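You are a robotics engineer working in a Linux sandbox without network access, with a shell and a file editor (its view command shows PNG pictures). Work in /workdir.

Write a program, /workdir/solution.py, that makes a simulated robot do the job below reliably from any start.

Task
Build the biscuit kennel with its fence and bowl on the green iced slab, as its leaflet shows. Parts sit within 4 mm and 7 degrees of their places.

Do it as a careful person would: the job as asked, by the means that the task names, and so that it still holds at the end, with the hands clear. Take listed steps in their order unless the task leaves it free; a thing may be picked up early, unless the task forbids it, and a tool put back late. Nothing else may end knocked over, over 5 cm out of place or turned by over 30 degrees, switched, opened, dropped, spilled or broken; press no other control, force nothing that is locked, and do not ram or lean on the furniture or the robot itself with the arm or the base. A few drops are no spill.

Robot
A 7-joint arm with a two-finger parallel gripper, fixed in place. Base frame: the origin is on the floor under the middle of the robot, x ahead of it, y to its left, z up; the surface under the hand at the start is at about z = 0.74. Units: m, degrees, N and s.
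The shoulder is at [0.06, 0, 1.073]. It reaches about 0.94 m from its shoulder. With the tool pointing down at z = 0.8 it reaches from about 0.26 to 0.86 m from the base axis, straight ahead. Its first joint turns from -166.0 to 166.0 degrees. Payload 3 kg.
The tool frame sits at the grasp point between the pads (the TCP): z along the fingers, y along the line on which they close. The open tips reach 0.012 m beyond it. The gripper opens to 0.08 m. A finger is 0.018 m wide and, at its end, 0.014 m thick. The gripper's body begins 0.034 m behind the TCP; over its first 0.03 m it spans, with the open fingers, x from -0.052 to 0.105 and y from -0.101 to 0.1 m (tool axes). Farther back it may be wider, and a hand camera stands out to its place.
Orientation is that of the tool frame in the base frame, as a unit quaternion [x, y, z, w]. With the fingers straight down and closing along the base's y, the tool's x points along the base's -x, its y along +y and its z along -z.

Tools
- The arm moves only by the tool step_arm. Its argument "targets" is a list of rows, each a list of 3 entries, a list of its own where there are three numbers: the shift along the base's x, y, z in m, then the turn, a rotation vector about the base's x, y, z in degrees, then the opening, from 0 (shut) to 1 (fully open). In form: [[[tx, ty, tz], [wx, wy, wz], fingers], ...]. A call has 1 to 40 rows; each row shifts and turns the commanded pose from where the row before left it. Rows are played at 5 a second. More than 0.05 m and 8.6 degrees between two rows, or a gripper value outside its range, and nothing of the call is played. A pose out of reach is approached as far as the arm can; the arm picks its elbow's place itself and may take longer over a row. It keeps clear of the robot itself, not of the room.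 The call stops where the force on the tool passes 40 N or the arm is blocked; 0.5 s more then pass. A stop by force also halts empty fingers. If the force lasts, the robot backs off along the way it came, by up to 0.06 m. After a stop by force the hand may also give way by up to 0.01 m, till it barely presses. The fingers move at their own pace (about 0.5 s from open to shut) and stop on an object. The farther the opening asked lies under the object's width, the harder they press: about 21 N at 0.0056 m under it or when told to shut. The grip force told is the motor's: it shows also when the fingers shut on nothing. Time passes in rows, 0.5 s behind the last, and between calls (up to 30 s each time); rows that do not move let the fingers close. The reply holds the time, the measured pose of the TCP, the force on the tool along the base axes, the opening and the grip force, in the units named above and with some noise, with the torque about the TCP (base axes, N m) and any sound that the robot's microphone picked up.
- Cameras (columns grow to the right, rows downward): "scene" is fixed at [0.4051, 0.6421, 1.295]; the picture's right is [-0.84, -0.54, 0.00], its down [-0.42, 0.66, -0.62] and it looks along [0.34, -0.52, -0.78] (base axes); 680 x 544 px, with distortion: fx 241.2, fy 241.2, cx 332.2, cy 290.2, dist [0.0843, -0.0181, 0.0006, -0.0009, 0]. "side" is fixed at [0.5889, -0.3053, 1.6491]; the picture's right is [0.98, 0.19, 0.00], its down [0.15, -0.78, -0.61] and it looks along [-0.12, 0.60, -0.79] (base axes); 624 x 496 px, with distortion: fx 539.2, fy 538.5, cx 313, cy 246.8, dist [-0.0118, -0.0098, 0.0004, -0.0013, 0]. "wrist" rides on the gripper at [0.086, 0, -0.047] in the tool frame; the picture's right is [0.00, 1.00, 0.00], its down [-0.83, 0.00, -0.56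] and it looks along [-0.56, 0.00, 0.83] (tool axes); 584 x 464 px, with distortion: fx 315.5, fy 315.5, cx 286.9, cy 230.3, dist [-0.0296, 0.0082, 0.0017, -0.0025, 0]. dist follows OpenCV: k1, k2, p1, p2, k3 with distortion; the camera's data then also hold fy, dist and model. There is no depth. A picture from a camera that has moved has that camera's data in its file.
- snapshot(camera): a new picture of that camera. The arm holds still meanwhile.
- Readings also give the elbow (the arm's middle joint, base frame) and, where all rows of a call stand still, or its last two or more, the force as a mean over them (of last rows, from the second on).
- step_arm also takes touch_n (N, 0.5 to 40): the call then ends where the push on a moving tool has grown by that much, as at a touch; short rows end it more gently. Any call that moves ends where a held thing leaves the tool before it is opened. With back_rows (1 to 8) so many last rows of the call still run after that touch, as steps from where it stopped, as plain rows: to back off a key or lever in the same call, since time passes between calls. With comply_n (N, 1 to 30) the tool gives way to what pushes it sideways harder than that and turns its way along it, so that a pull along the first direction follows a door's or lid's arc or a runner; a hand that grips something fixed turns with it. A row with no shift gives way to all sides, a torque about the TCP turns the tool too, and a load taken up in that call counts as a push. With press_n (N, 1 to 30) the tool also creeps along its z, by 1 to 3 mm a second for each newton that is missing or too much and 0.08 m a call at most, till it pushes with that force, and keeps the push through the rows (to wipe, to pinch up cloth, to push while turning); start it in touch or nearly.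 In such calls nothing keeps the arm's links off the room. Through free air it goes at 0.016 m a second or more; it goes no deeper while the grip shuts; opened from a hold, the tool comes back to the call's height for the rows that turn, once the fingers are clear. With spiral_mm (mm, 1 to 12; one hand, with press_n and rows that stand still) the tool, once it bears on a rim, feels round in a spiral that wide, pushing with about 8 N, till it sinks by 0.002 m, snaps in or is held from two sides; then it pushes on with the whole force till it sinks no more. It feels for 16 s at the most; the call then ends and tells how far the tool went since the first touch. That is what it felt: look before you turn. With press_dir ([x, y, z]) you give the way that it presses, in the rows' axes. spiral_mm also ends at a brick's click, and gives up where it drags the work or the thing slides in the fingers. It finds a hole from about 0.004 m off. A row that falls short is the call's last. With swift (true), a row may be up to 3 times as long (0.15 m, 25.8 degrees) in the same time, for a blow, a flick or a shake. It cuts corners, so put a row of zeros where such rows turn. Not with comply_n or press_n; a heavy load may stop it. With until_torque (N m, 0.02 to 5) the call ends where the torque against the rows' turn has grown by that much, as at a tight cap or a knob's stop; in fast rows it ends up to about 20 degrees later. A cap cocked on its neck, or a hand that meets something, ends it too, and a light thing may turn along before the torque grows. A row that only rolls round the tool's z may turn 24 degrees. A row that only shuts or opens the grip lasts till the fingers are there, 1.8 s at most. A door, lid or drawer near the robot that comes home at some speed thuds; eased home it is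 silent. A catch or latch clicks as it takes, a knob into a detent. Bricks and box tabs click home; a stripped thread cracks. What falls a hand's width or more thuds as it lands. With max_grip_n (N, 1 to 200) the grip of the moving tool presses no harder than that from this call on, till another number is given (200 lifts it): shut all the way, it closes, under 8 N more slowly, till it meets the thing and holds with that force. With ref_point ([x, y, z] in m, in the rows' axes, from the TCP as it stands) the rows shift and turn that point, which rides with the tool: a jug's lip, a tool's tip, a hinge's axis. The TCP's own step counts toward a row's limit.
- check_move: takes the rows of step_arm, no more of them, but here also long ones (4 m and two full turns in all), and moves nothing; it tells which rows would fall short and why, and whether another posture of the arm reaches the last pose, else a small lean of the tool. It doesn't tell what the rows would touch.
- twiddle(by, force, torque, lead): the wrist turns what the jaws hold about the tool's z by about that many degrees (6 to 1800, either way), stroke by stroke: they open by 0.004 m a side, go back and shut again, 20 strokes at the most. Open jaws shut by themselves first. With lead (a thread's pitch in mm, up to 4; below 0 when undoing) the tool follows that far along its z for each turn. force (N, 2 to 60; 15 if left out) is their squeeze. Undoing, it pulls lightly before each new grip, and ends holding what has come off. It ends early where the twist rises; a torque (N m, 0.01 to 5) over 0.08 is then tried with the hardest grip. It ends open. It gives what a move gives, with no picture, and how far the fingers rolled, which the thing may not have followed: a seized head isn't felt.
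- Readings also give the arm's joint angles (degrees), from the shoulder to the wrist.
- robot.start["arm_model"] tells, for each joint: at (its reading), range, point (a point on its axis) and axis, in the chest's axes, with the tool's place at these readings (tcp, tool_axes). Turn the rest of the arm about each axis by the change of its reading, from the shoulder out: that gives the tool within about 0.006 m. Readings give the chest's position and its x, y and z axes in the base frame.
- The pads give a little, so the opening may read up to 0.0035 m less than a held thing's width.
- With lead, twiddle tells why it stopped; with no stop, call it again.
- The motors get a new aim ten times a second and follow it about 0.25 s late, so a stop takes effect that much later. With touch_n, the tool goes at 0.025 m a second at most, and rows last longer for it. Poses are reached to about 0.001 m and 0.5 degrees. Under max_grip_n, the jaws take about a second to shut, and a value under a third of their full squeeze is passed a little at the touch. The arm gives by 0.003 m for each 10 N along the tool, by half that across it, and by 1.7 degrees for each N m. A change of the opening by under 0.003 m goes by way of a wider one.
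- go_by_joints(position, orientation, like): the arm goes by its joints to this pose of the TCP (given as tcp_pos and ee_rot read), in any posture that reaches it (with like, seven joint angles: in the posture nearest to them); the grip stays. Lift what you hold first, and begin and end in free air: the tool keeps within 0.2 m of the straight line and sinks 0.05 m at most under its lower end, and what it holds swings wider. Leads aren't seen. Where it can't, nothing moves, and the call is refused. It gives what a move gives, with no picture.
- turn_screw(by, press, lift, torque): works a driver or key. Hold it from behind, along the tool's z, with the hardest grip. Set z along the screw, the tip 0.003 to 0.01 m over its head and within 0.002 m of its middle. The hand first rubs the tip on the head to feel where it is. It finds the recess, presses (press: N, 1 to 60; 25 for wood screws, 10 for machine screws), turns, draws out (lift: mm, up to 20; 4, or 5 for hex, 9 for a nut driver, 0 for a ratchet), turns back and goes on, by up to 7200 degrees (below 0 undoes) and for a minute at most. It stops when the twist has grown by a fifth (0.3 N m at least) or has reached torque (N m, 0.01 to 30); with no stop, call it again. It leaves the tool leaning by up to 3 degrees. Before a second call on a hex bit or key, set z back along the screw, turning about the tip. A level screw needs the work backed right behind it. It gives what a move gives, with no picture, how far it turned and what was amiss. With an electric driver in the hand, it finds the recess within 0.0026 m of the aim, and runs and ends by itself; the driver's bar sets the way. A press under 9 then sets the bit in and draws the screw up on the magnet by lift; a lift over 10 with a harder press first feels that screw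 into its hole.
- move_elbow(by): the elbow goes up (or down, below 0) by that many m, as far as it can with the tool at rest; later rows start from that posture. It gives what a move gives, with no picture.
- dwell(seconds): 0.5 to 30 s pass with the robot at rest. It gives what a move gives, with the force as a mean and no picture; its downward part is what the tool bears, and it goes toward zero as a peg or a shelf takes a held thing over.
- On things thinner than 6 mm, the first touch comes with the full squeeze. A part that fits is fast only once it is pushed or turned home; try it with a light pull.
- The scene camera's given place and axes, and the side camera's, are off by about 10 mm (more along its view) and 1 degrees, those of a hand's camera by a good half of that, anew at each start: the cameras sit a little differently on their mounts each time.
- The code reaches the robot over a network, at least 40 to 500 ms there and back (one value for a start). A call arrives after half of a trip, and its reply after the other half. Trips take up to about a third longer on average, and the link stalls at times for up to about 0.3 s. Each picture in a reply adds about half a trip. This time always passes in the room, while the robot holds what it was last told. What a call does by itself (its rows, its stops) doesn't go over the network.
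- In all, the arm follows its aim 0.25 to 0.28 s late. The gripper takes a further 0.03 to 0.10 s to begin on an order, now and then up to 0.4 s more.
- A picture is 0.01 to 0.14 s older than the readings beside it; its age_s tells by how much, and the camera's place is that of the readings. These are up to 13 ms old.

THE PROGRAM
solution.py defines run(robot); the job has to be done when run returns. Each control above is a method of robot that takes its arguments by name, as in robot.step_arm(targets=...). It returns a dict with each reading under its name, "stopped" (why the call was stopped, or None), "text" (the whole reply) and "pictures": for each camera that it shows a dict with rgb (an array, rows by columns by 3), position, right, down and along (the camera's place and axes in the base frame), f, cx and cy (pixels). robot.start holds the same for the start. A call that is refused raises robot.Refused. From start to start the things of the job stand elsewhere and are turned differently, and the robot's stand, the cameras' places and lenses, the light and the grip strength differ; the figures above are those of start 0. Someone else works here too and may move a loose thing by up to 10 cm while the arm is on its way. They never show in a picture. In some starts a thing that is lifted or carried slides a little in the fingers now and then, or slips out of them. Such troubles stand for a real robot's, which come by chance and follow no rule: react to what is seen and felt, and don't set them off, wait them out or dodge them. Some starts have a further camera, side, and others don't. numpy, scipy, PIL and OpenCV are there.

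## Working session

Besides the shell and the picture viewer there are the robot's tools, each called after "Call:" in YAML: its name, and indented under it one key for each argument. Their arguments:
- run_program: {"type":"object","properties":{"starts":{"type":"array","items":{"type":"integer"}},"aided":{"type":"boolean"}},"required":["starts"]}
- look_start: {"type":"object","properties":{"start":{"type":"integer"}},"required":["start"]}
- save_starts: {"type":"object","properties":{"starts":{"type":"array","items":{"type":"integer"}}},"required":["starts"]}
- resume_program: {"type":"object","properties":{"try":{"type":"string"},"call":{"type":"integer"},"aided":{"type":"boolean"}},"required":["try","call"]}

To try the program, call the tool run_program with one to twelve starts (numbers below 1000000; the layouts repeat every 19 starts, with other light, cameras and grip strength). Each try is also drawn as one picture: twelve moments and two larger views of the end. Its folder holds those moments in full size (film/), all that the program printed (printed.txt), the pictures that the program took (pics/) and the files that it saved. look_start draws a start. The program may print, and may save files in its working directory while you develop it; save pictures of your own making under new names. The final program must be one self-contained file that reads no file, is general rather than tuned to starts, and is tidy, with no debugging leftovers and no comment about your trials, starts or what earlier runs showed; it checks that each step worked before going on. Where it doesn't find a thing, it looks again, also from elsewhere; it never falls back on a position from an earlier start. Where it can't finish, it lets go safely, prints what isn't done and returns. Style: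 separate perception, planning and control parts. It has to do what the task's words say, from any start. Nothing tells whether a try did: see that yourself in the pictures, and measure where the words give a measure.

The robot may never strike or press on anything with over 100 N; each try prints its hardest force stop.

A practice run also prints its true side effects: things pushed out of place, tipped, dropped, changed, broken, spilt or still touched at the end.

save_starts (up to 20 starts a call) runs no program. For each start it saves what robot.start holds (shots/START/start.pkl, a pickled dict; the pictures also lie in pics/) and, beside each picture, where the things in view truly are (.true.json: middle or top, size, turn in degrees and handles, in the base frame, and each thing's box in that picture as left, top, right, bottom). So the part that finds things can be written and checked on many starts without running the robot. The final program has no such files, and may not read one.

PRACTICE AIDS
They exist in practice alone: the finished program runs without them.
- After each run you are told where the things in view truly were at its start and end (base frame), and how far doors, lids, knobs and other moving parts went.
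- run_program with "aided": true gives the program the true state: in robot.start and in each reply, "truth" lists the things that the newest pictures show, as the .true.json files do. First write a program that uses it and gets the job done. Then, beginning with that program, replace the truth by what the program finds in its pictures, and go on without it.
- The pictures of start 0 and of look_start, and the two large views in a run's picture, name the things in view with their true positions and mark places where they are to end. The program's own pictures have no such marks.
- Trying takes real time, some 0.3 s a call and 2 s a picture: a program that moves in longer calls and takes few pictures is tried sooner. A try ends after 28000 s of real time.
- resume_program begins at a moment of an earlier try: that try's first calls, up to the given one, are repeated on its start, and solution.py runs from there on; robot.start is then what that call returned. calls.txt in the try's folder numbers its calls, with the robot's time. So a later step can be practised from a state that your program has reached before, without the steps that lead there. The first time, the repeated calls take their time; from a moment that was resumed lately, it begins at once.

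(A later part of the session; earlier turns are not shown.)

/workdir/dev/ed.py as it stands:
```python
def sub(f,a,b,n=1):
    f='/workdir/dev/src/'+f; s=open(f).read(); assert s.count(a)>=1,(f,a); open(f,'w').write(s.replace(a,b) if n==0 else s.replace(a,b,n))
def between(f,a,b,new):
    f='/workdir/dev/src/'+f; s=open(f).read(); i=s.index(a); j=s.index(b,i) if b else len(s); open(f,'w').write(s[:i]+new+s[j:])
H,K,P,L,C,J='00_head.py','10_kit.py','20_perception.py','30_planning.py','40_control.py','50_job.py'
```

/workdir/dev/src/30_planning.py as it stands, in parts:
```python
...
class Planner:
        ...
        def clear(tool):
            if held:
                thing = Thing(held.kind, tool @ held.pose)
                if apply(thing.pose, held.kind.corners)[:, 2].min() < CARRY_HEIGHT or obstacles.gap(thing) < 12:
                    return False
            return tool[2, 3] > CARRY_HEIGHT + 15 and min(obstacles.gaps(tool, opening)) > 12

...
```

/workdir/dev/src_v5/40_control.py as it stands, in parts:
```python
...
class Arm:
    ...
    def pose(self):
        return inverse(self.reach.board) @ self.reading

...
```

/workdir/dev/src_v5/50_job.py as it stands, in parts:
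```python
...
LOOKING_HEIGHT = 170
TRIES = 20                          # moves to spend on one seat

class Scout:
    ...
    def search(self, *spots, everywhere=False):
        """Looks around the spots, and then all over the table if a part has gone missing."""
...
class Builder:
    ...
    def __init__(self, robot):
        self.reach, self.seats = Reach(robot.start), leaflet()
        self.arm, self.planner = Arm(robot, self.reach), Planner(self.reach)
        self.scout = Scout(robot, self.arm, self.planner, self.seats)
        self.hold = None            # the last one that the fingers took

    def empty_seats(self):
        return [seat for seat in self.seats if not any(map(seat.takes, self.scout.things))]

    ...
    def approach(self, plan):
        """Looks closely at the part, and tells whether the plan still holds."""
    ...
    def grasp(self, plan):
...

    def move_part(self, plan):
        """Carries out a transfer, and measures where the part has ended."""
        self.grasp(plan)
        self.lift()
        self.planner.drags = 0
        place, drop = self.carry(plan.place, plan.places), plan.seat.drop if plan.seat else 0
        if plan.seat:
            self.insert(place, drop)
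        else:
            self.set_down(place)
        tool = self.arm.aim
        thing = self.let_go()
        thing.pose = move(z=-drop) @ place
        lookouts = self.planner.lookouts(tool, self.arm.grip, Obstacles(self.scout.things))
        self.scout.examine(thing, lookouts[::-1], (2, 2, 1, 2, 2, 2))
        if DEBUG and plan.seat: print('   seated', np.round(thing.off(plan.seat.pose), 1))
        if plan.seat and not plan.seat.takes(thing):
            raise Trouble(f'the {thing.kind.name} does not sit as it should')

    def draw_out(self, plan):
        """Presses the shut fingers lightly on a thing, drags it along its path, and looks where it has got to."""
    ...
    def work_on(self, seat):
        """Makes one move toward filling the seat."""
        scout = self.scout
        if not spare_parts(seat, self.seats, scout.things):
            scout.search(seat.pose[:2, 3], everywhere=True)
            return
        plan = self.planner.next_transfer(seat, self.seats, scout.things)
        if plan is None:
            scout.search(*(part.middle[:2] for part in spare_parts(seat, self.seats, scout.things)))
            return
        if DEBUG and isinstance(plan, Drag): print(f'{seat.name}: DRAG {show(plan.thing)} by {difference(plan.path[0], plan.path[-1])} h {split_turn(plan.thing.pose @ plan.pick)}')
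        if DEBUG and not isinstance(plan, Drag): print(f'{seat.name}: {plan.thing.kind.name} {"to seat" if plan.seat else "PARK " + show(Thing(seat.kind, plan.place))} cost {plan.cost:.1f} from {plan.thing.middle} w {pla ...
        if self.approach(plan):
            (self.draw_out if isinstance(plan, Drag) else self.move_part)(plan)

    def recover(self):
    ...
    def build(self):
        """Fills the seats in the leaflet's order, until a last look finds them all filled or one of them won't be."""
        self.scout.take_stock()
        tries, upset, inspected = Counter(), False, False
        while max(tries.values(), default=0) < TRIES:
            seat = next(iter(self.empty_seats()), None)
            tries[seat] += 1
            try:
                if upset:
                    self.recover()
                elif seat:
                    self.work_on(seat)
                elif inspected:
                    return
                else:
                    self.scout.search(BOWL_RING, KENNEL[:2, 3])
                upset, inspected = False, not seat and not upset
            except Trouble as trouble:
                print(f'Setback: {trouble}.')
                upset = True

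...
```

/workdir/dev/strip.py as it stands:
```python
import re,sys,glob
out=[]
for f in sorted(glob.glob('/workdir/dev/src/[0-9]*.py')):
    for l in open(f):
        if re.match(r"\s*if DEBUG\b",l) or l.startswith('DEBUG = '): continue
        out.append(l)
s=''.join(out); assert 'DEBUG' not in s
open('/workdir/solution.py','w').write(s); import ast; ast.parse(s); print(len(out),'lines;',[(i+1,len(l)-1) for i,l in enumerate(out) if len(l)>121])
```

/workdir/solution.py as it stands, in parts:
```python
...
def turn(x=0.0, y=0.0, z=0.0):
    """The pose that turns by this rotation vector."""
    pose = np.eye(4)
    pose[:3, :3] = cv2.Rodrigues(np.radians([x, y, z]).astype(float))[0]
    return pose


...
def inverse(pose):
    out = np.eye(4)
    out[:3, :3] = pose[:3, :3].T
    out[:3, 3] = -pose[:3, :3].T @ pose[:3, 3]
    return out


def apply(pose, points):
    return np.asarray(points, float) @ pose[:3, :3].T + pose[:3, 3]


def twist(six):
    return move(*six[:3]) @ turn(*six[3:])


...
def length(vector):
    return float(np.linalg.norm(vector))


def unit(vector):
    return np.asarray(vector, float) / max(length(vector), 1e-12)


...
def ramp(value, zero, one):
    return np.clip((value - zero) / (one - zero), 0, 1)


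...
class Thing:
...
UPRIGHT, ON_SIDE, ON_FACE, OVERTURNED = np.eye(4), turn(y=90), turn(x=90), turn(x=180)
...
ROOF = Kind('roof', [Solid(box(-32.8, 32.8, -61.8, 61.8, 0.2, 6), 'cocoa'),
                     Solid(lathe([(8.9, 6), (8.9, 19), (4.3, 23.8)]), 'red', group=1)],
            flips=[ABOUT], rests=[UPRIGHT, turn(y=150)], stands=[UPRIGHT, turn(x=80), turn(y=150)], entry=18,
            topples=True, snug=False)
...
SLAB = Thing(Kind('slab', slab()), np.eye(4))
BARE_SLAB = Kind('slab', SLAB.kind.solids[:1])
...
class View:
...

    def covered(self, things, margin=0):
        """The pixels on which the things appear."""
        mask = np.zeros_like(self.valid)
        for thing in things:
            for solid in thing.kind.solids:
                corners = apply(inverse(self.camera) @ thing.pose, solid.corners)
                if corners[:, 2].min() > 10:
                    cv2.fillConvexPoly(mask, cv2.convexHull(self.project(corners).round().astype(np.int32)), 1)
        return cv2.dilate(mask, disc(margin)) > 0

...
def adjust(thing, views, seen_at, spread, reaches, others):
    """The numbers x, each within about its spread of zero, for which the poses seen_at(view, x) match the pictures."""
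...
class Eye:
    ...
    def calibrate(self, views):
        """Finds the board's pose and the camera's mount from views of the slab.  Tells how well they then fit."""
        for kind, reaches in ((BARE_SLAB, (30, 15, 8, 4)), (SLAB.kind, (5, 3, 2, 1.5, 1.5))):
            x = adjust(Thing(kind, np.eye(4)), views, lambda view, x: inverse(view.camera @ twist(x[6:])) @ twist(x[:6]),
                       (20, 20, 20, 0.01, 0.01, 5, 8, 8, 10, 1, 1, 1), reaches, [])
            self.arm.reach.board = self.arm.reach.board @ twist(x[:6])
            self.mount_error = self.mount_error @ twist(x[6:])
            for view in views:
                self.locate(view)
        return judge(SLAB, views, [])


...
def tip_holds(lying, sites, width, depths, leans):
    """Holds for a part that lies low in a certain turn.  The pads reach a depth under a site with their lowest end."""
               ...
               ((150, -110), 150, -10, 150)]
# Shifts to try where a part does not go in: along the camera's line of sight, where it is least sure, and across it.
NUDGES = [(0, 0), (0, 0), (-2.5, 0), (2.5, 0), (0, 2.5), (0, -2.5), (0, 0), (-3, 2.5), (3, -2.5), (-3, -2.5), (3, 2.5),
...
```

```bash
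cd /workdir/dev; cat > e11.py <<'E'
from ed import *
sub(J,"""        if self.approach(plan):
            (self.draw_out if isinstance(plan, Drag) else self.move_part)(plan)
""","""        try:
            if not self.approach(plan):
                return
            if isinstance(plan, Drag):
                self.draw_out(plan)
                return
            self.grasp(plan)
        except Trouble:
            self.planner.failures.append(plan.thing.pose @ plan.pick)
            raise
        self.deliver(plan)
""")
sub(J,'''    def move_part(self, plan):
        """Carries out a transfer, and measures where the part has ended."""
        self.grasp(plan)
''','''    def deliver(self, plan):
        """Brings the held part to its place, and measures where it has ended."""
''')
sub(J,"""            scout.search(seat.pose[:2, 3], everywhere=True)
            return
""","""            self.tries[seat] += 3
            scout.search(seat.pose[:2, 3], everywhere=True)
            return
""")
sub(J,"""        if plan is None:
            scout.search(""","""        if plan is None:
            self.tries[seat] += 1
            self.planner.failures.clear()
            scout.search(""")
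sub(J,"""        self.hold = None            # the last one that the fingers took
""","""        self.hold = None            # the last one that the fingers took
        self.tries = Counter()      # spent on each seat
""")
sub(J,"""        tries, upset, inspected = Counter(), False, False
        while max(tries.values(), default=0) < TRIES:
            seat = next(iter(self.empty_seats()), None)
            tries[seat] += 1
""","""        upset = inspected = False
        while max(self.tries.values(), default=0) < TRIES:
            seat = next(iter(self.empty_seats()), None)
            self.tries[seat] += 1
""")
sub(J,"TRIES = 20                          # moves to spend on one seat","TRIES = 24                          # moves to spend on one seat; a search counts as several")
E
python e11.py; python strip.py; python lint.py; awk 'length>120{print FILENAME":"FNR": "$0}' src/*.py | grep -v "if DEBUG"
```

```text
2117 lines; [(450, 123), (451, 131), (557, 130), (626, 123), (999, 121), (1227, 121), (1235, 121), (1328, 122), (1584, 122), (1739, 121)]
undefined x top
unused ['run', '__post_init__']
attrs? ['as_matrix', 'snapshot', 'as_rotvec', 'step_arm', 'Refused', 'move_elbow', 'go_by_joints', 'equations']
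src/20_perception.py:83:         columns, rows = np.meshgrid(*((np.arange(n) - self.lens[k, 2]) / self.lens[k, k] for k, n in enumerate(self.size)))
src/20_perception.py:84:         return -(np.dstack([columns, rows, np.ones_like(rows)]) @ self.camera[2, :3]) > 0.9 * np.sqrt(1 + columns ** 2 + rows ** 2)
src/20_perception.py:190:     score = (strength * inside * (1 - (0.65 if reach <= 2 else 0.95) * outside) * ramp(slant[:, at - 1] / (peak + 1e-6), 0.8, 0.4)
src/20_perception.py:259:     alike, core = [other for other in others if other.kind.colour == thing.kind.colour], apply(thing.pose, thing.kind.core)
src/20_perception.py:635:             x = adjust(Thing(kind, np.eye(4)), views, lambda view, x: inverse(view.camera @ twist(x[6:])) @ twist(x[:6]),
src/30_planning.py:222:         return flat + tip_holds(turn(z=90) @ ROOF.rests[1], [(0, y, 3) for y in (0, 40, -40, 46, -46)], 58, (17,), steep)
src/30_planning.py:230:         return (tip_holds(ON_SIDE, [(0, 0, 9)], 32, (9, 5), steep) + tip_holds(OVERTURNED, [(0, 0, 0)], 32, (12,), steep)
src/30_planning.py:323:     sites = np.unique([middle + max(length(end - middle) - 8, 0) * unit(end - middle) for end in ends] + [middle], axis=0)
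src/30_planning.py:579:         """Poses from one to another that are in reach.  The tool goes upright if the wrist would bend back on the way."""
src/50_job.py:11: TABLE_LOOKS = [((330, 80), 10, 0, 165), ((320, 40), 75, -5, 165), ((300, -100), 50, -5, 160), ((190, -120), 0, -10, 150),
```

```bash
cd /workdir/dev; cat > e12.py <<'E'
from ed import *
between(P,"        columns, rows = np.meshgrid(*((np.arange(n)","\n    def covered(","""        slopes = [(np.arange(n) - self.lens[k, 2]) / self.lens[k, k] for k, n in enumerate(self.size)]
        rays = np.dstack([*np.meshgrid(*slopes), np.ones(self.size[::-1])])
        return -rays @ self.camera[2, :3] > 0.9 * np.linalg.norm(rays, axis=2)
""")
sub(P,"""    score = (strength * inside * (1 - (0.65 if reach <= 2 else 0.95) * outside) * ramp(slant[:, at - 1] / (peak + 1e-6), 0.8, 0.4)
             * (peak >= before) * (peak > after))
""","""    contrast = inside * (1 - (0.65 if reach <= 2 else 0.95) * outside)
    aligned = ramp(slant[:, at - 1] / (peak + 1e-6), 0.8, 0.4)
    score = strength * contrast * aligned * (peak >= before) * (peak > after)
""")
sub(P,"""    alike, core = [other for other in others if other.kind.colour == thing.kind.colour], apply(thing.pose, thing.kind.core)
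""","""    alike = [other for other in others if other.kind.colour == thing.kind.colour]
    core = apply(thing.pose, thing.kind.core)
""")
sub(P,"""        for kind, reaches in ((BARE_SLAB, (30, 15, 8, 4)), (SLAB.kind, (5, 3, 2, 1.5, 1.5))):
            x = adjust(Thing(kind, np.eye(4)), views, lambda view, x: inverse(view.camera @ twist(x[6:])) @ twist(x[:6]),
                       (20, 20, 20, 0.01, 0.01, 5, 8, 8, 10, 1, 1, 1), reaches, [])
""","""        def seen_at(view, x):
            return inverse(view.camera @ twist(x[6:])) @ twist(x[:6])

        spread = (20, 20, 20, 0.01, 0.01, 5) + (8, 8, 10, 1, 1, 1)
        for kind, reaches in ((BARE_SLAB, (30, 15, 8, 4)), (SLAB.kind, (5, 3, 2, 1.5, 1.5))):
            x = adjust(Thing(kind, np.eye(4)), views, seen_at, spread, reaches, [])
""")
sub(L,"""        return flat + tip_holds(turn(z=90) @ ROOF.rests[1], [(0, y, 3) for y in (0, 40, -40, 46, -46)], 58, (17,), steep)
""","""        on_knob = turn(z=90) @ ROOF.rests[1]
        return flat + tip_holds(on_knob, [(0, y, 3) for y in (0, 40, -40, 46, -46)], 58, (17,), steep)
""")
sub(L,"""(9, 5), steep) + tip_holds(OVERTURNED,""","""(9, 5), steep)
                + tip_holds(OVERTURNED,""")
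sub(L,"""    sites = np.unique([middle + max(length(end - middle) - 8, 0) * unit(end - middle) for end in ends] + [middle], axis=0)
    for site, heading, lean in itertools.product(sites, range(0, 360, 15), (0, 20, 35, 50, -20, -35)):
""","""    sites = [middle] + [middle + max(length(end - middle) - 8, 0) * unit(end - middle) for end in ends]
    for site, heading, lean in itertools.product(np.unique(sites, axis=0), range(0, 360, 15), (0, 20, 35, 50, -20, -35)):
""")
sub(L,"""    for site, heading, lean in itertools.product(np.unique(sites, axis=0), range(0, 360, 15), (0, 20, 35, 50, -20, -35)):
""","""    leans = 0, 20, 35, 50, -20, -35
    for site, heading, lean in itertools.product(np.unique(sites, axis=0), range(0, 360, 15), leans):
""")
sub(L,"Poses from one to another that are in reach.  The tool goes upright if the wrist would bend back on the way.","Poses from one to another that are in reach.  The tool goes upright where the wrist would bend back.")
between(J,"TABLE_LOOKS = ","# Shifts to try","""TABLE_LOOKS = [((330, 80), 10, 0, 165), ((320, 40), 75, -5, 165), ((300, -100), 50, -5, 160),
               ((190, -120), 0, -10, 150), ((50, -120), 0, -12, 150), ((-90, -120), 10, -12, 150),
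               ((-230, -135), 15, -8, 160), ((-240, -10), 0, 0, 180), ((-230, 75), 20, 0, 190),
               ((-310, -120), 90, -5, 150), ((-280, 115), 180, 0, 185), ((-290, 20), 180, 0, 180),
               ((-300, -65), 180, -5, 170), ((-320, -150), 170, -8, 165), ((-150, -120), 170, -12, 150),
               ((0, -120), 170, -12, 150), ((150, -110), 150, -10, 150)]
""")
E
python e12.py; python strip.py; python lint.py; awk 'length>120{print FILENAME":"FNR": "$0}' ../solution.py; grep -n "DEBUG\|open(\|truth" ../solution.py; python t5.py 3 | tail -16
```

```text
2126 lines; []
undefined x top
unused ['__post_init__', 'run']
attrs? ['move_elbow', 'equations', 'snapshot', 'as_rotvec', 'step_arm', 'as_matrix', 'go_by_joints', 'Refused']
3 back gable  [-271.  115.] [ 0.  0. 81.] h  180 lean  0 | h  180 lean  0 op 22  #  1.2 0.3s
3 front gable [-271.   40.] [ 0.  0. 81.] h  180 lean  0 | h  180 lean  0 op 22  #  1.2 0.2s
3 right wall  [-271.  -35.] [ 0.  0. 52.] h  180 lean  0 | h   90 lean  0 op 22  #  1.1 0.1s
3 left wall   [-271. -110.] [ 0.  0. 52.] h  180 lean  0 | h   90 lean  0 op 22  #  1.2 0.1s
3 left roof   [214.  85.] [ 0.  0. 20.] h  105 lean  0 | h  105 lean 35 op 32  #  3.8 0.5s
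3 right roof  [330.  61.] [ 0.  0. 21.] h   10 lean  8 | h   -0 lean 27 op 32  #  4.0 0.3s
3 ridge stick [269. -25.] [-8.  0.  0.] h   -0 lean  0 | h   90 lean  0 op 26  #  2.2 0.2s
3 bowl        [ 148. -136.] [ 0.  0. 21.] h  127 lean  8 | h  180 lean  8 op 46  #  4.4 1.1s
3 post 1      [   3. -180.] [-2.  0. 35.] h -171 lean 16 | h  165 lean 16 op 28  #  4.6 1.1s
3 post 2      [  41. -190.] [ 1.  0. 35.] h   76 lean  8 | h   45 lean  8 op 28  #  3.1 0.6s
3 post 3      [-173.   92.] [-1.  0. 35.] h   18 lean  8 | h  135 lean  8 op 28  #  3.8 1.1s
3 post 4      [-163. -159.] [ 1.  0. 35.] h  116 lean  8 | h   60 lean  8 op 28  #  3.1 0.6s
3 side rail   [270. -80.] [0. 0. 6.] h   -0 lean  0 | h   90 lean  0 op 36  #  2.1 0.1s
3 front rail  [ 270. -135.] [0. 0. 6.] h   -0 lean  0 | h  180 lean  0 op 36  #  2.1 0.0s
```

Call:
run_program:
  starts: [200,201,202,203,204,205,206,207,208,209,210,211]

```text
start 200: the program ran to its end; ended at 748 s after 386 calls; force stops 0; side effects: none; picture: runs/021_start200/film.png
truly, at the start (base frame, m): closed biscuit gable middle [0.49, 0.733, 0.799], turned -45.0 degrees; biscuit doorway gable middle [0.437, 0.68, 0.799], turned -45.0 degrees; biscuit side wall middle [0.384, 0.627, 0.78], turned -45.0 degrees; biscuit side wall middle [0.331, 0.574, 0.78], turned -45.0 degrees; dark biscuit roof middle [0.812, 0.369, 0.761], turned -45.0 degrees; dark biscuit roof middle [0.881, 0.237, 0.761], turned 31.0 degrees; red striped ridge stick middle [0.772, 0.252, 0.763], turned 45.0 degrees; green striped fence post middle [0.267, 0.546, 0.765], turned -21.0 degrees; green striped fence post middle [0.405, 0.389, 0.765], turned 6.0 degrees; green striped fence post middle [0.475, 0.376, 0.774],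 turned 66.0 degrees; green striped fence post middle [0.621, 0.263, 0.774], turned 25.0 degrees; pink wafer rail middle [0.734, 0.214, 0.76], turned -45.0 degrees; pink wafer rail middle [0.695, 0.175, 0.76], turned -45.0 degrees; little carob bowl middle [0.554, 0.28, 0.758], turned -102.0 degrees
truly, at the end (base frame, m): closed biscuit gable middle [0.635, 0.568, 0.817], turned -45.0 degrees; biscuit doorway gable middle [0.579, 0.511, 0.817], turned -45.0 degrees; biscuit side wall middle [0.636, 0.511, 0.798], turned -135.0 degrees; biscuit side wall middle [0.579, 0.568, 0.798], turned -135.0 degrees; dark biscuit roof middle [0.581, 0.564, 0.857], turned -45.0 degrees; dark biscuit roof middle [0.632, 0.513, 0.857], turned -45.0 degrees; red striped ridge stick middle [0.607, 0.54, 0.873], turned 132.0 degrees; green striped fence post middle [0.76, 0.464, 0.792], turned -80.0 degrees; green striped fence post middle [0.703, 0.407, 0.792], turned 21.0 degrees; green striped fence post middle [0.613, 0.43, 0.792], turned 65.0 degrees; green striped fence post middle [0.671, 0.373, 0.792], turned 80.0 degrees; pink wafer rail middle [0.731, 0.435, 0.805], turned 45.0 degrees; pink wafer rail middle [0.643, 0.402, 0.805], turned 135.0 degrees; little carob bowl middle [0.696, 0.469, 0.776], turned -89.0 degrees; iced lawn slab middle [0.639, 0.501, 0.763], turned -45.0 degrees; white baking board middle [0.599, 0.461, 0.751], turned -45.0 degrees
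The kennel, its bowl and its fence are built.

start 201: the program ran to its end; ended at 857 s after 396 calls; force stops 0; side effects: none; picture: runs/021_start201/film.png
truly, at the start (base frame, m): closed biscuit gable middle [0.384, 0.698, 0.799], turned -45.0 degrees; biscuit doorway gable middle [0.331, 0.645, 0.799], turned -45.0 degrees; biscuit side wall middle [0.278, 0.592, 0.78], turned -45.0 degrees; biscuit side wall middle [0.225, 0.539, 0.78], turned -45.0 degrees; dark biscuit roof middle [0.706, 0.334, 0.761], turned -45.0 degrees; dark biscuit roof middle [0.78, 0.26, 0.761], turned -45.0 degrees; red striped ridge stick middle [0.666, 0.217, 0.763], turned 45.0 degrees; green striped fence post middle [0.327, 0.373, 0.774], turned 138.0 degrees; green striped fence post middle [0.192, 0.526, 0.774], turned 30.0 degrees; green striped fence post middle [0.386, 0.628, 0.774], turned -126.0 degrees; green striped fence post middle [0.657, 0.368, 0.774], turned -131.0 degrees; pink wafer rail middle [0.628, 0.178, 0.76], turned -45.0 degrees; pink wafer rail middle [0.589, 0.139, 0.76], turned -45.0 degrees; little carob bowl middle [0.236, 0.435, 0.755], turned -13.0 degrees; white baking board middle [0.494, 0.426, 0.751], turned -45.0 degrees; iced lawn slab middle [0.532, 0.465, 0.763], turned -45.0 degrees
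truly, at the end (base frame, m): closed biscuit gable middle [0.528, 0.532, 0.817], turned -45.0 degrees; biscuit doorway gable middle [0.472, 0.475, 0.817], turned -45.0 degrees; biscuit side wall middle [0.528, 0.475, 0.798], turned -135.0 degrees; biscuit side wall middle [0.472, 0.532, 0.798], turned -135.0 degrees; dark biscuit roof middle [0.474, 0.528, 0.857], turned -45.0 degrees; dark biscuit roof middle [0.526, 0.478, 0.857], turned -45.0 degrees; red striped ridge stick middle [0.501, 0.505, 0.873], turned -45.0 degrees; green striped fence post middle [0.564, 0.337, 0.792], turned 138.0 degrees; green striped fence post middle [0.654, 0.428, 0.792], turned -45.0 degrees; green striped fence post middle [0.598, 0.372, 0.792], turned -125.0 degrees; green striped fence post middle [0.507, 0.394, 0.792], turned -116.0 degrees; pink wafer rail middle [0.626, 0.399, 0.805], turned 45.0 degrees; pink wafer rail middle [0.535, 0.365, 0.805], turned 135.0 degrees; little carob bowl middle [0.59, 0.432, 0.776], turned -89.0 degrees; iced lawn slab middle [0.532, 0.465, 0.763], turned -45.0 degrees; white baking board middle [0.493, 0.425, 0.751], turned -45.0 degrees
The kennel, its bowl and its fence are built.

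start 202: the program ran to its end; ended at 809 s after 360 calls; force stops 0; side effects: none; picture: runs/021_start202/film.png
truly, at the start (base frame, m): closed biscuit gable middle [0.49, 0.663, 0.799], turned -45.0 degrees; biscuit doorway gable middle [0.437, 0.61, 0.799], turned -45.0 degrees; biscuit side wall middle [0.384, 0.556, 0.78], turned -45.0 degrees; biscuit side wall middle [0.331, 0.503, 0.78], turned -45.0 degrees; dark biscuit roof middle [0.812, 0.298, 0.761], turned -45.0 degrees; dark biscuit roof middle [0.887, 0.202, 0.761], turned -54.0 degrees; red striped ridge stick middle [0.772, 0.181, 0.763], turned 45.0 degrees; green striped fence post middle [0.559, 0.312, 0.774], turned -52.0 degrees; green striped fence post middle [0.38, 0.522, 0.774], turned 163.0 degrees; green striped fence post middle [0.68, 0.039, 0.765], turned 163.0 degrees; green striped fence post middle [0.503, 0.243, 0.765], turned -169.0 degrees; pink wafer rail middle [0.734, 0.143, 0.76], turned -45.0 degrees; pink wafer rail middle [0.695, 0.104, 0.76], turned -45.0 degrees; little carob bowl middle [0.581, 0.18, 0.758], turned 10.0 degrees; white baking board middle [0.6, 0.39, 0.751], turned -45.0 degrees; iced lawn slab middle [0.639, 0.429, 0.763], turned -45.0 degrees
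truly, at the end (base frame, m): closed biscuit gable middle [0.635, 0.496, 0.817], turned -45.0 degrees; biscuit doorway gable middle [0.578, 0.44, 0.817], turned -45.0 degrees; biscuit side wall middle [0.634, 0.44, 0.798], turned -135.0 degrees; biscuit side wall middle [0.579, 0.496, 0.798], turned -135.0 degrees; dark biscuit roof middle [0.581, 0.493, 0.857], turned -45.0 degrees; dark biscuit roof middle [0.632, 0.443, 0.857], turned -45.0 degrees; red striped ridge stick middle [0.607, 0.468, 0.873], turned -45.0 degrees; green striped fence post middle [0.613, 0.359, 0.792], turned -22.0 degrees; green striped fence post middle [0.761, 0.392, 0.792], turned 103.0 degrees; green striped fence post middle [0.704, 0.336, 0.792], turned -137.0 degrees; green striped fence post middle [0.67, 0.303, 0.792], turned -139.0 degrees; pink wafer rail middle [0.732, 0.365, 0.805], turned 45.0 degrees; pink wafer rail middle [0.641, 0.331, 0.805], turned 135.0 degrees; little carob bowl middle [0.696, 0.397, 0.776], turned 69.0 degrees; iced lawn slab middle [0.639, 0.429, 0.763], turned -45.0 degrees; white baking board middle [0.6, 0.39, 0.751], turned -45.0 degrees
The kennel, its bowl and its fence are built.

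start 203: the program ran to its end; ended at 914 s after 429 calls; force stops 0; side effects: none; picture: runs/021_start203/film.png
truly, at the start (base frame, m): closed biscuit gable middle [0.454, 0.698, 0.799], turned -45.0 degrees; biscuit doorway gable middle [0.401, 0.645, 0.799], turned -45.0 degrees; biscuit side wall middle [0.348, 0.592, 0.78], turned -45.0 degrees; biscuit side wall middle [0.295, 0.539, 0.78], turned -45.0 degrees; dark biscuit roof middle [0.776, 0.334, 0.761], turned -45.0 degrees; dark biscuit roof middle [0.869, 0.233, 0.761], turned 75.0 degrees; red striped ridge stick middle [0.737, 0.217, 0.763], turned 45.0 degrees; green striped fence post middle [0.476, 0.61, 0.774], turned -176.0 degrees; green striped fence post middle [0.416, 0.588, 0.774], turned 168.0 degrees; green striped fence post middle [0.446, 0.535, 0.774], turned 156.0 degrees; green striped fence post middle [0.469, 0.256, 0.765], turned 129.0 degrees; pink wafer rail middle [0.699, 0.178, 0.76], turned -45.0 degrees; pink wafer rail middle [0.66, 0.14, 0.76], turned -45.0 degrees; little carob bowl middle [0.575, 0.217, 0.758], turned -134.0 degrees
truly, at the end (base frame, m): closed biscuit gable middle [0.599, 0.532, 0.817], turned -45.0 degrees; biscuit doorway gable middle [0.542, 0.476, 0.817], turned -45.0 degrees; biscuit side wall middle [0.598, 0.476, 0.798], turned -135.0 degrees; biscuit side wall middle [0.542, 0.532, 0.798], turned -135.0 degrees; dark biscuit roof middle [0.545, 0.529, 0.857], turned -45.0 degrees; dark biscuit roof middle [0.597, 0.48, 0.857], turned 135.0 degrees; red striped ridge stick middle [0.571, 0.504, 0.873], turned -45.0 degrees; green striped fence post middle [0.669, 0.372, 0.792], turned -56.0 degrees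; green striped fence post middle [0.725, 0.429, 0.792], turned 93.0 degrees; green striped fence post middle [0.634, 0.338, 0.792], turned -159.0 degrees; green striped fence post middle [0.577, 0.395, 0.792], turned 84.0 degrees; pink wafer rail middle [0.698, 0.4, 0.805], turned 45.0 degrees; pink wafer rail middle [0.606, 0.366, 0.805], turned 135.0 degrees; little carob bowl middle [0.661, 0.432, 0.776], turned -43.0 degrees; iced lawn slab middle [0.603, 0.465, 0.763], turned -45.0 degrees; white baking board middle [0.564, 0.426, 0.751], turned -45.0 degrees
Setback: stopped in row 17: the held thing left the tool; the commanded pose is now the measured one.
The kennel, its bowl and its fence are built.

start 204: the program ran to its end; ended at 811 s after 368 calls; force stops 0; side effects: none; picture: runs/021_start204/film.png
truly, at the start (base frame, m): closed biscuit gable middle [0.419, 0.663, 0.799], turned -45.0 degrees; biscuit doorway gable middle [0.366, 0.61, 0.799], turned -45.0 degrees; biscuit side wall middle [0.313, 0.556, 0.78], turned -45.0 degrees; biscuit side wall middle [0.26, 0.503, 0.78], turned -45.0 degrees; dark biscuit roof middle [0.741, 0.298, 0.761], turned -45.0 degrees; dark biscuit roof middle [0.836, 0.154, 0.761], turned 138.0 degrees; red striped ridge stick middle [0.702, 0.181, 0.763], turned 45.0 degrees; green striped fence post middle [0.33, 0.589, 0.774], turned -20.0 degrees; green striped fence post middle [0.344, 0.391, 0.774], turned -156.0 degrees; green striped fence post middle [0.284, 0.441, 0.774], turned 75.0 degrees; green striped fence post middle [0.547, 0.273, 0.774], turned 150.0 degrees; pink wafer rail middle [0.663, 0.143, 0.76], turned -45.0 degrees; pink wafer rail middle [0.624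, 0.104, 0.76], turned -45.0 degrees; little carob bowl middle [0.593, 0.229, 0.758], turned -142.0 degrees
truly, at the end (base frame, m): closed biscuit gable middle [0.564, 0.496, 0.817], turned -45.0 degrees; biscuit doorway gable middle [0.508, 0.439, 0.817], turned -45.0 degrees; biscuit side wall middle [0.564, 0.439, 0.798], turned -135.0 degrees; biscuit side wall middle [0.508, 0.495, 0.798], turned -135.0 degrees; dark biscuit roof middle [0.51, 0.492, 0.856], turned -45.0 degrees; dark biscuit roof middle [0.561, 0.442, 0.856], turned 135.0 degrees; red striped ridge stick middle [0.536, 0.467, 0.873], turned -45.0 degrees; green striped fence post middle [0.689, 0.392, 0.792], turned -83.0 degrees; green striped fence post middle [0.598, 0.302, 0.792], turned -157.0 degrees; green striped fence post middle [0.632, 0.336, 0.792], turned 76.0 degrees; green striped fence post middle [0.542, 0.359, 0.792], turned 165.0 degrees; pink wafer rail middle [0.661, 0.364, 0.805], turned 45.0 degrees; pink wafer rail middle [0.571, 0.33, 0.805], turned 135.0 degrees; little carob bowl middle [0.625, 0.397, 0.776], turned -71.0 degrees; iced lawn slab middle [0.568, 0.429, 0.763], turned -45.0 degrees; white baking board middle [0.529, 0.39, 0.751], turned -45.0 degrees
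The kennel, its bowl and its fence are built.

start 205: the program ran to its end; ended at 1022 s after 451 calls; force stops 0; side effects: none; picture: runs/021_start205/film.png
truly, at the start (base frame, m): closed biscuit gable middle [0.384, 0.627, 0.799], turned -45.0 degrees; biscuit doorway gable middle [0.331, 0.574, 0.799], turned -45.0 degrees; biscuit side wall middle [0.278, 0.521, 0.78], turned -45.0 degrees; biscuit side wall middle [0.225, 0.468, 0.78], turned -45.0 degrees; dark biscuit roof middle [0.706, 0.263, 0.761], turned -45.0 degrees; dark biscuit roof middle [0.796, 0.1, 0.761], turned 136.0 degrees; red striped ridge stick middle [0.666, 0.146, 0.763], turned 45.0 degrees; green striped fence post middle [0.185, 0.417, 0.765], turned 13.0 degrees; green striped fence post middle [0.508, 0.074, 0.765], turned 8.0 degrees; green striped fence post middle [0.45, 0.289, 0.774], turned -127.0 degrees; green striped fence post middle [0.223, 0.518, 0.774], turned 156.0 degrees; pink wafer rail middle [0.628, 0.107, 0.76], turned -45.0 degrees; pink wafer rail middle [0.589, 0.069, 0.76], turned -45.0 degrees; little carob bowl middle [0.547, 0.166, 0.758], turned 128.0 degrees; white baking board middle [0.494, 0.355, 0.751], turned -45.0 degrees; iced lawn slab middle [0.532, 0.394, 0.763], turned -45.0 degrees
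truly, at the end (base frame, m): closed biscuit gable middle [0.524, 0.456, 0.817], turned -44.0 degrees; biscuit doorway gable middle [0.469, 0.398, 0.817], turned -44.0 degrees; biscuit side wall middle [0.526, 0.399, 0.798], turned -134.0 degrees; biscuit side wall middle [0.467, 0.454, 0.798], turned -134.0 degrees; dark biscuit roof middle [0.472, 0.453, 0.857], turned -44.0 degrees; dark biscuit roof middle [0.522, 0.401, 0.857], turned 136.0 degrees; red striped ridge stick middle [0.496, 0.427, 0.873], turned -41.0 degrees; green striped fence post middle [0.596, 0.296, 0.792], turned -13.0 degrees; green striped fence post middle [0.563, 0.262, 0.792], turned 54.0 degrees; green striped fence post middle [0.504, 0.317, 0.792], turned -112.0 degrees; green striped fence post middle [0.652, 0.353, 0.792], turned 51.0 degrees; pink wafer rail middle [0.624, 0.324, 0.805], turned 46.0 degrees; pink wafer rail middle [0.533, 0.289, 0.805], turned 136.0 degrees; little carob bowl middle [0.588, 0.357, 0.776], turned 159.0 degrees; iced lawn slab middle [0.529, 0.388, 0.763], turned -44.0 degrees; white baking board middle [0.494, 0.355, 0.751], turned -45.0 degrees
Setback: stopped in row 22: the held thing left the tool; the commanded pose is now the measured one.
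The kennel, its bowl and its fence are built.

start 206: the program ran to its end; ended at 856 s after 393 calls; force stops 0; side effects: none; picture: runs/021_start206/film.png
truly, at the start (base frame, m): closed biscuit gable middle [0.454, 0.698, 0.799], turned -45.0 degrees; biscuit doorway gable middle [0.401, 0.645, 0.799], turned -45.0 degrees; biscuit side wall middle [0.348, 0.592, 0.78], turned -45.0 degrees; biscuit side wall middle [0.295, 0.539, 0.78], turned -45.0 degrees; dark biscuit roof middle [0.776, 0.334, 0.761], turned -45.0 degrees; dark biscuit roof middle [0.851, 0.26, 0.761], turned -45.0 degrees; red striped ridge stick middle [0.737, 0.217, 0.763], turned 45.0 degrees; green striped fence post middle [0.469, 0.439, 0.774], turned 132.0 degrees; green striped fence post middle [0.448, 0.559, 0.774], turned 139.0 degrees; green striped fence post middle [0.302, 0.58, 0.774], turned -100.0 degrees; green striped fence post middle [0.648, 0.269, 0.774], turned -71.0 degrees; pink wafer rail middle [0.699, 0.178, 0.76], turned -45.0 degrees; pink wafer rail middle [0.66, 0.14, 0.76], turned -45.0 degrees; little carob bowl middle [0.571, 0.208, 0.758], turned -72.0 degrees; white baking board middle [0.564, 0.426, 0.751], turned -45.0 degrees; iced lawn slab middle [0.603, 0.465, 0.763], turned -45.0 degrees
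truly, at the end (base frame, m): closed biscuit gable middle [0.599, 0.532, 0.817], turned -45.0 degrees; biscuit doorway gable middle [0.542, 0.475, 0.817], turned -45.0 degrees; biscuit side wall middle [0.6, 0.475, 0.798], turned -135.0 degrees; biscuit side wall middle [0.542, 0.532, 0.798], turned -135.0 degrees; dark biscuit roof middle [0.545, 0.529, 0.857], turned -45.0 degrees; dark biscuit roof middle [0.597, 0.479, 0.857], turned -45.0 degrees; red striped ridge stick middle [0.571, 0.504, 0.873], turned -45.0 degrees; green striped fence post middle [0.578, 0.395, 0.792], turned -122.0 degrees; green striped fence post middle [0.669, 0.372, 0.792], turned -131.0 degrees; green striped fence post middle [0.725, 0.428, 0.792], turned -174.0 degrees; green striped fence post middle [0.634, 0.337, 0.792], turned -42.0 degrees; pink wafer rail middle [0.697, 0.4, 0.805], turned 45.0 degrees; pink wafer rail middle [0.606, 0.366, 0.805], turned 135.0 degrees; little carob bowl middle [0.66, 0.432, 0.776], turned -27.0 degrees; iced lawn slab middle [0.603, 0.465, 0.763], turned -45.0 degrees; white baking board middle [0.564, 0.426, 0.751], turned -45.0 degrees
The kennel, its bowl and its fence are built.

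start 207: the program ran to its end; ended at 1097 s after 435 calls; force stops 0; side effects: none; picture: runs/021_start207/film.png
truly, at the start (base frame, m): closed biscuit gable middle [0.525, 0.698, 0.799], turned -45.0 degrees; biscuit doorway gable middle [0.472, 0.645, 0.799], turned -45.0 degrees; biscuit side wall middle [0.419, 0.592, 0.78], turned -45.0 degrees; biscuit side wall middle [0.366, 0.539, 0.78], turned -45.0 degrees; dark biscuit roof middle [0.847, 0.334, 0.761], turned -45.0 degrees; dark biscuit roof middle [0.914, 0.231, 0.761], turned -102.0 degrees; red striped ridge stick middle [0.808, 0.217, 0.763], turned 45.0 degrees; green striped fence post middle [0.567, 0.601, 0.774], turned -154.0 degrees; green striped fence post middle [0.363, 0.599, 0.774], turned -42.0 degrees; green striped fence post middle [0.491, 0.673, 0.774], turned 100.0 degrees; green striped fence post middle [0.837, 0.133, 0.774], turned 144.0 degrees; pink wafer rail middle [0.769, 0.178, 0.76], turned -45.0 degrees; pink wafer rail middle [0.73, 0.139, 0.76], turned -45.0 degrees; little carob bowl middle [0.485, 0.358, 0.758], turned 100.0 degrees
truly, at the end (base frame, m): closed biscuit gable middle [0.67, 0.531, 0.817], turned 135.0 degrees; biscuit doorway gable middle [0.614, 0.475, 0.817], turned -45.0 degrees; biscuit side wall middle [0.67, 0.475, 0.798], turned -135.0 degrees; biscuit side wall middle [0.614, 0.532, 0.798], turned 45.0 degrees; dark biscuit roof middle [0.616, 0.528, 0.857], turned -45.0 degrees; dark biscuit roof middle [0.668, 0.478, 0.857], turned -45.0 degrees; red striped ridge stick middle [0.643, 0.503, 0.873], turned 135.0 degrees; green striped fence post middle [0.649, 0.394, 0.792], turned -4.0 degrees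; green striped fence post middle [0.796, 0.427, 0.792], turned 107.0 degrees; green striped fence post middle [0.739, 0.371, 0.792], turned 116.0 degrees; green striped fence post middle [0.705, 0.338, 0.792], turned -171.0 degrees; pink wafer rail middle [0.767, 0.399, 0.805], turned 45.0 degrees; pink wafer rail middle [0.677, 0.365, 0.805], turned 135.0 degrees; little carob bowl middle [0.732, 0.432, 0.776], turned 117.0 degrees; iced lawn slab middle [0.674, 0.465, 0.763], turned -45.0 degrees; white baking board middle [0.635, 0.426, 0.751], turned -45.0 degrees
Setback: stopped in row 22: the held thing left the tool; the commanded pose is now the measured one.
The kennel, its bowl and its fence are built.

start 208: the program ran to its end; ended at 1162 s after 568 calls; force stops 0; side effects: none; picture: runs/021_start208/film.png
truly, at the start (base frame, m): closed biscuit gable middle [0.49, 0.592, 0.799], turned -45.0 degrees; biscuit doorway gable middle [0.437, 0.539, 0.799], turned -45.0 degrees; biscuit side wall middle [0.384, 0.486, 0.78], turned -45.0 degrees; biscuit side wall middle [0.331, 0.433, 0.78], turned -45.0 degrees; dark biscuit roof middle [0.812, 0.228, 0.761], turned -45.0 degrees; dark biscuit roof middle [0.886, 0.154, 0.761], turned -45.0 degrees; red striped ridge stick middle [0.772, 0.111, 0.763], turned 45.0 degrees; green striped fence post middle [0.38, 0.611, 0.774], turned 162.0 degrees; green striped fence post middle [0.456, 0.444, 0.774], turned -134.0 degrees; green striped fence post middle [0.252, 0.404, 0.765], turned -104.0 degrees; green striped fence post middle [0.5, 0.516, 0.774], turned 74.0 degrees; pink wafer rail middle [0.734, 0.072, 0.76], turned -45.0 degrees; pink wafer rail middle [0.695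, 0.034, 0.76], turned -45.0 degrees; little carob bowl middle [0.489, 0.174, 0.75], turned -161.0 degrees; white baking board middle [0.599, 0.32, 0.751], turned -45.0 degrees; iced lawn slab middle [0.638, 0.359, 0.763], turned -45.0 degrees
truly, at the end (base frame, m): closed biscuit gable middle [0.633, 0.424, 0.817], turned -46.0 degrees; biscuit doorway gable middle [0.575, 0.368, 0.817], turned -46.0 degrees; biscuit side wall middle [0.632, 0.368, 0.798], turned -136.0 degrees; biscuit side wall middle [0.576, 0.426, 0.798], turned -136.0 degrees; dark biscuit roof middle [0.579, 0.422, 0.857], turned 134.0 degrees; dark biscuit roof middle [0.628, 0.37, 0.857], turned -46.0 degrees; red striped ridge stick middle [0.604, 0.396, 0.873], turned -46.0 degrees; green striped fence post middle [0.755, 0.318, 0.792], turned 43.0 degrees; green striped fence post middle [0.608, 0.286, 0.792], turned -5.0 degrees; green striped fence post middle [0.697, 0.263, 0.792], turned -105.0 degrees; green striped fence post middle [0.663, 0.229, 0.792], turned 163.0 degrees; pink wafer rail middle [0.727, 0.291, 0.805], turned 44.0 degrees; pink wafer rail middle [0.637, 0.257, 0.805], turned 134.0 degrees; little carob bowl middle [0.692, 0.324, 0.776], turned -139.0 degrees; iced lawn slab middle [0.635, 0.357, 0.763], turned -46.0 degrees; white baking board middle [0.599, 0.32, 0.751], turned -45.0 degrees
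Setback: the bowl does not go in.
The kennel, its bowl and its fence are built.

start 209: the program ran to its end; ended at 726 s after 375 calls; force stops 0; side effects: none; picture: runs/021_start209/film.png
truly, at the start (base frame, m): closed biscuit gable middle [0.419, 0.592, 0.799], turned -45.0 degrees; biscuit doorway gable middle [0.366, 0.539, 0.799], turned -45.0 degrees; biscuit side wall middle [0.313, 0.486, 0.78], turned -45.0 degrees; biscuit side wall middle [0.26, 0.433, 0.78], turned -45.0 degrees; dark biscuit roof middle [0.741, 0.228, 0.761], turned -45.0 degrees; dark biscuit roof middle [0.838, 0.156, 0.761], turned -134.0 degrees; red striped ridge stick middle [0.702, 0.111, 0.763], turned 45.0 degrees; green striped fence post middle [0.384, 0.197, 0.765], turned 127.0 degrees; green striped fence post middle [0.321, 0.281, 0.765], turned -143.0 degrees; green striped fence post middle [0.506, 0.149, 0.774], turned 91.0 degrees; green striped fence post middle [0.441, 0.158, 0.765], turned -148.0 degrees; pink wafer rail middle [0.663, 0.072, 0.76], turned -45.0 degrees; pink wafer rail middle [0.624, 0.033, 0.76], turned -45.0 degrees; little carob bowl middle [0.373, 0.251, 0.758], turned -179.0 degrees
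truly, at the end (base frame, m): closed biscuit gable middle [0.564, 0.426, 0.817], turned -45.0 degrees; biscuit doorway gable middle [0.508, 0.37, 0.817], turned -45.0 degrees; biscuit side wall middle [0.565, 0.369, 0.798], turned -135.0 degrees; biscuit side wall middle [0.509, 0.426, 0.798], turned -135.0 degrees; dark biscuit roof middle [0.511, 0.423, 0.857], turned -45.0 degrees; dark biscuit roof middle [0.561, 0.372, 0.857], turned 135.0 degrees; red striped ridge stick middle [0.536, 0.398, 0.873], turned 135.0 degrees; green striped fence post middle [0.633, 0.266, 0.792], turned 81.0 degrees; green striped fence post middle [0.689, 0.321, 0.792], turned 172.0 degrees; green striped fence post middle [0.543, 0.288, 0.792], turned 107.0 degrees; green striped fence post middle [0.599, 0.231, 0.792], turned -117.0 degrees; pink wafer rail middle [0.662, 0.294, 0.805], turned 45.0 degrees; pink wafer rail middle [0.572, 0.26, 0.805], turned 135.0 degrees; little carob bowl middle [0.626, 0.327, 0.776], turned 106.0 degrees; iced lawn slab middle [0.568, 0.359, 0.763], turned -45.0 degrees; white baking board middle [0.529, 0.32, 0.751], turned -45.0 degrees
The kennel, its bowl and its fence are built.

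start 210: the program ran to its end; ended at 1153 s after 549 calls; force stops 0; side effects: none; picture: runs/021_start210/film.png
truly, at the start (base frame, m): closed biscuit gable middle [0.454, 0.557, 0.799], turned -45.0 degrees; biscuit doorway gable middle [0.401, 0.504, 0.799], turned -45.0 degrees; biscuit side wall middle [0.348, 0.451, 0.78], turned -45.0 degrees; biscuit side wall middle [0.295, 0.398, 0.78], turned -45.0 degrees; dark biscuit roof middle [0.776, 0.193, 0.761], turned -45.0 degrees; dark biscuit roof middle [0.851, 0.118, 0.761], turned -45.0 degrees; red striped ridge stick middle [0.737, 0.076, 0.763], turned 45.0 degrees; green striped fence post middle [0.583, 0.07, 0.774], turned -40.0 degrees; green striped fence post middle [0.417, 0.424, 0.774], turned 151.0 degrees; green striped fence post middle [0.491, 0.09, 0.765], turned -81.0 degrees; green striped fence post middle [0.452, 0.289, 0.774], turned 88.0 degrees; pink wafer rail middle [0.699, 0.037, 0.76], turned -45.0 degrees; pink wafer rail middle [0.66, -0.002, 0.76], turned -45.0 degrees; little carob bowl middle [0.406, 0.183, 0.75], turned 107.0 degrees; white baking board middle [0.564, 0.284, 0.751], turned -45.0 degrees; iced lawn slab middle [0.603, 0.323, 0.763], turned -45.0 degrees
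truly, at the end (base frame, m): closed biscuit gable middle [0.594, 0.389, 0.817], turned -43.0 degrees; biscuit doorway gable middle [0.539, 0.331, 0.817], turned -43.0 degrees; biscuit side wall middle [0.595, 0.333, 0.798], turned -134.0 degrees; biscuit side wall middle [0.537, 0.387, 0.798], turned -134.0 degrees; dark biscuit roof middle [0.541, 0.385, 0.857], turned -44.0 degrees; dark biscuit roof middle [0.591, 0.334, 0.857], turned -44.0 degrees; red striped ridge stick middle [0.567, 0.361, 0.873], turned 137.0 degrees; green striped fence post middle [0.632, 0.195, 0.792], turned 6.0 degrees; green striped fence post middle [0.721, 0.287, 0.792], turned 157.0 degrees; green striped fence post middle [0.666, 0.23, 0.792], turned -20.0 degrees; green striped fence post middle [0.575, 0.251, 0.792], turned 164.0 degrees; pink wafer rail middle [0.694, 0.259, 0.805], turned 46.0 degrees; pink wafer rail middle [0.603, 0.223, 0.805], turned 136.0 degrees; little carob bowl middle [0.657, 0.29, 0.776], turned 19.0 degrees; iced lawn slab middle [0.599, 0.322, 0.763], turned -44.0 degrees; white baking board middle [0.564, 0.284, 0.751], turned -45.0 degrees
Setback: the side wall does not go in.
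The kennel, its bowl and its fence are built.

start 211: the program ran to its end; ended at 740 s after 385 calls; force stops 0; side effects: none; picture: runs/021_start211/film.png
truly, at the start (base frame, m): closed biscuit gable middle [0.454, 0.698, 0.799], turned -45.0 degrees; biscuit doorway gable middle [0.401, 0.645, 0.799], turned -45.0 degrees; biscuit side wall middle [0.348, 0.592, 0.78], turned -45.0 degrees; biscuit side wall middle [0.295, 0.539, 0.78], turned -45.0 degrees; dark biscuit roof middle [0.776, 0.334, 0.761], turned -45.0 degrees; dark biscuit roof middle [0.87, 0.22, 0.761], turned 91.0 degrees; red striped ridge stick middle [0.737, 0.217, 0.763], turned 45.0 degrees; green striped fence post middle [0.43, 0.313, 0.765], turned -135.0 degrees; green striped fence post middle [0.179, 0.555, 0.765], turned 140.0 degrees; green striped fence post middle [0.643, 0.246, 0.774], turned -176.0 degrees; green striped fence post middle [0.295, 0.501, 0.774], turned 127.0 degrees; pink wafer rail middle [0.699, 0.178, 0.76], turned -45.0 degrees; pink wafer rail middle [0.66, 0.14, 0.76], turned -45.0 degrees; little carob bowl middle [0.503, 0.267, 0.758], turned 7.0 degrees
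truly, at the end (base frame, m): closed biscuit gable middle [0.599, 0.532, 0.817], turned -45.0 degrees; biscuit doorway gable middle [0.543, 0.475, 0.817], turned -45.0 degrees; biscuit side wall middle [0.6, 0.475, 0.798], turned -135.0 degrees; biscuit side wall middle [0.543, 0.531, 0.798], turned -135.0 degrees; dark biscuit roof middle [0.546, 0.529, 0.857], turned -45.0 degrees; dark biscuit roof middle [0.596, 0.477, 0.857], turned 135.0 degrees; red striped ridge stick middle [0.571, 0.502, 0.873], turned 135.0 degrees; green striped fence post middle [0.634, 0.338, 0.792], turned -120.0 degrees; green striped fence post middle [0.725, 0.429, 0.792], turned 97.0 degrees; green striped fence post middle [0.577, 0.394, 0.792], turned -132.0 degrees; green striped fence post middle [0.668, 0.372, 0.792], turned 129.0 degrees; pink wafer rail middle [0.697, 0.4, 0.805], turned 45.0 degrees; pink wafer rail middle [0.606, 0.366, 0.805], turned 135.0 degrees; little carob bowl middle [0.661, 0.433, 0.776], turned 37.0 degrees; iced lawn slab middle [0.603, 0.465, 0.763], turned -45.0 degrees; white baking board middle [0.564, 0.426, 0.751], turned -45.0 degrees
The kennel, its bowl and its fence are built.
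```

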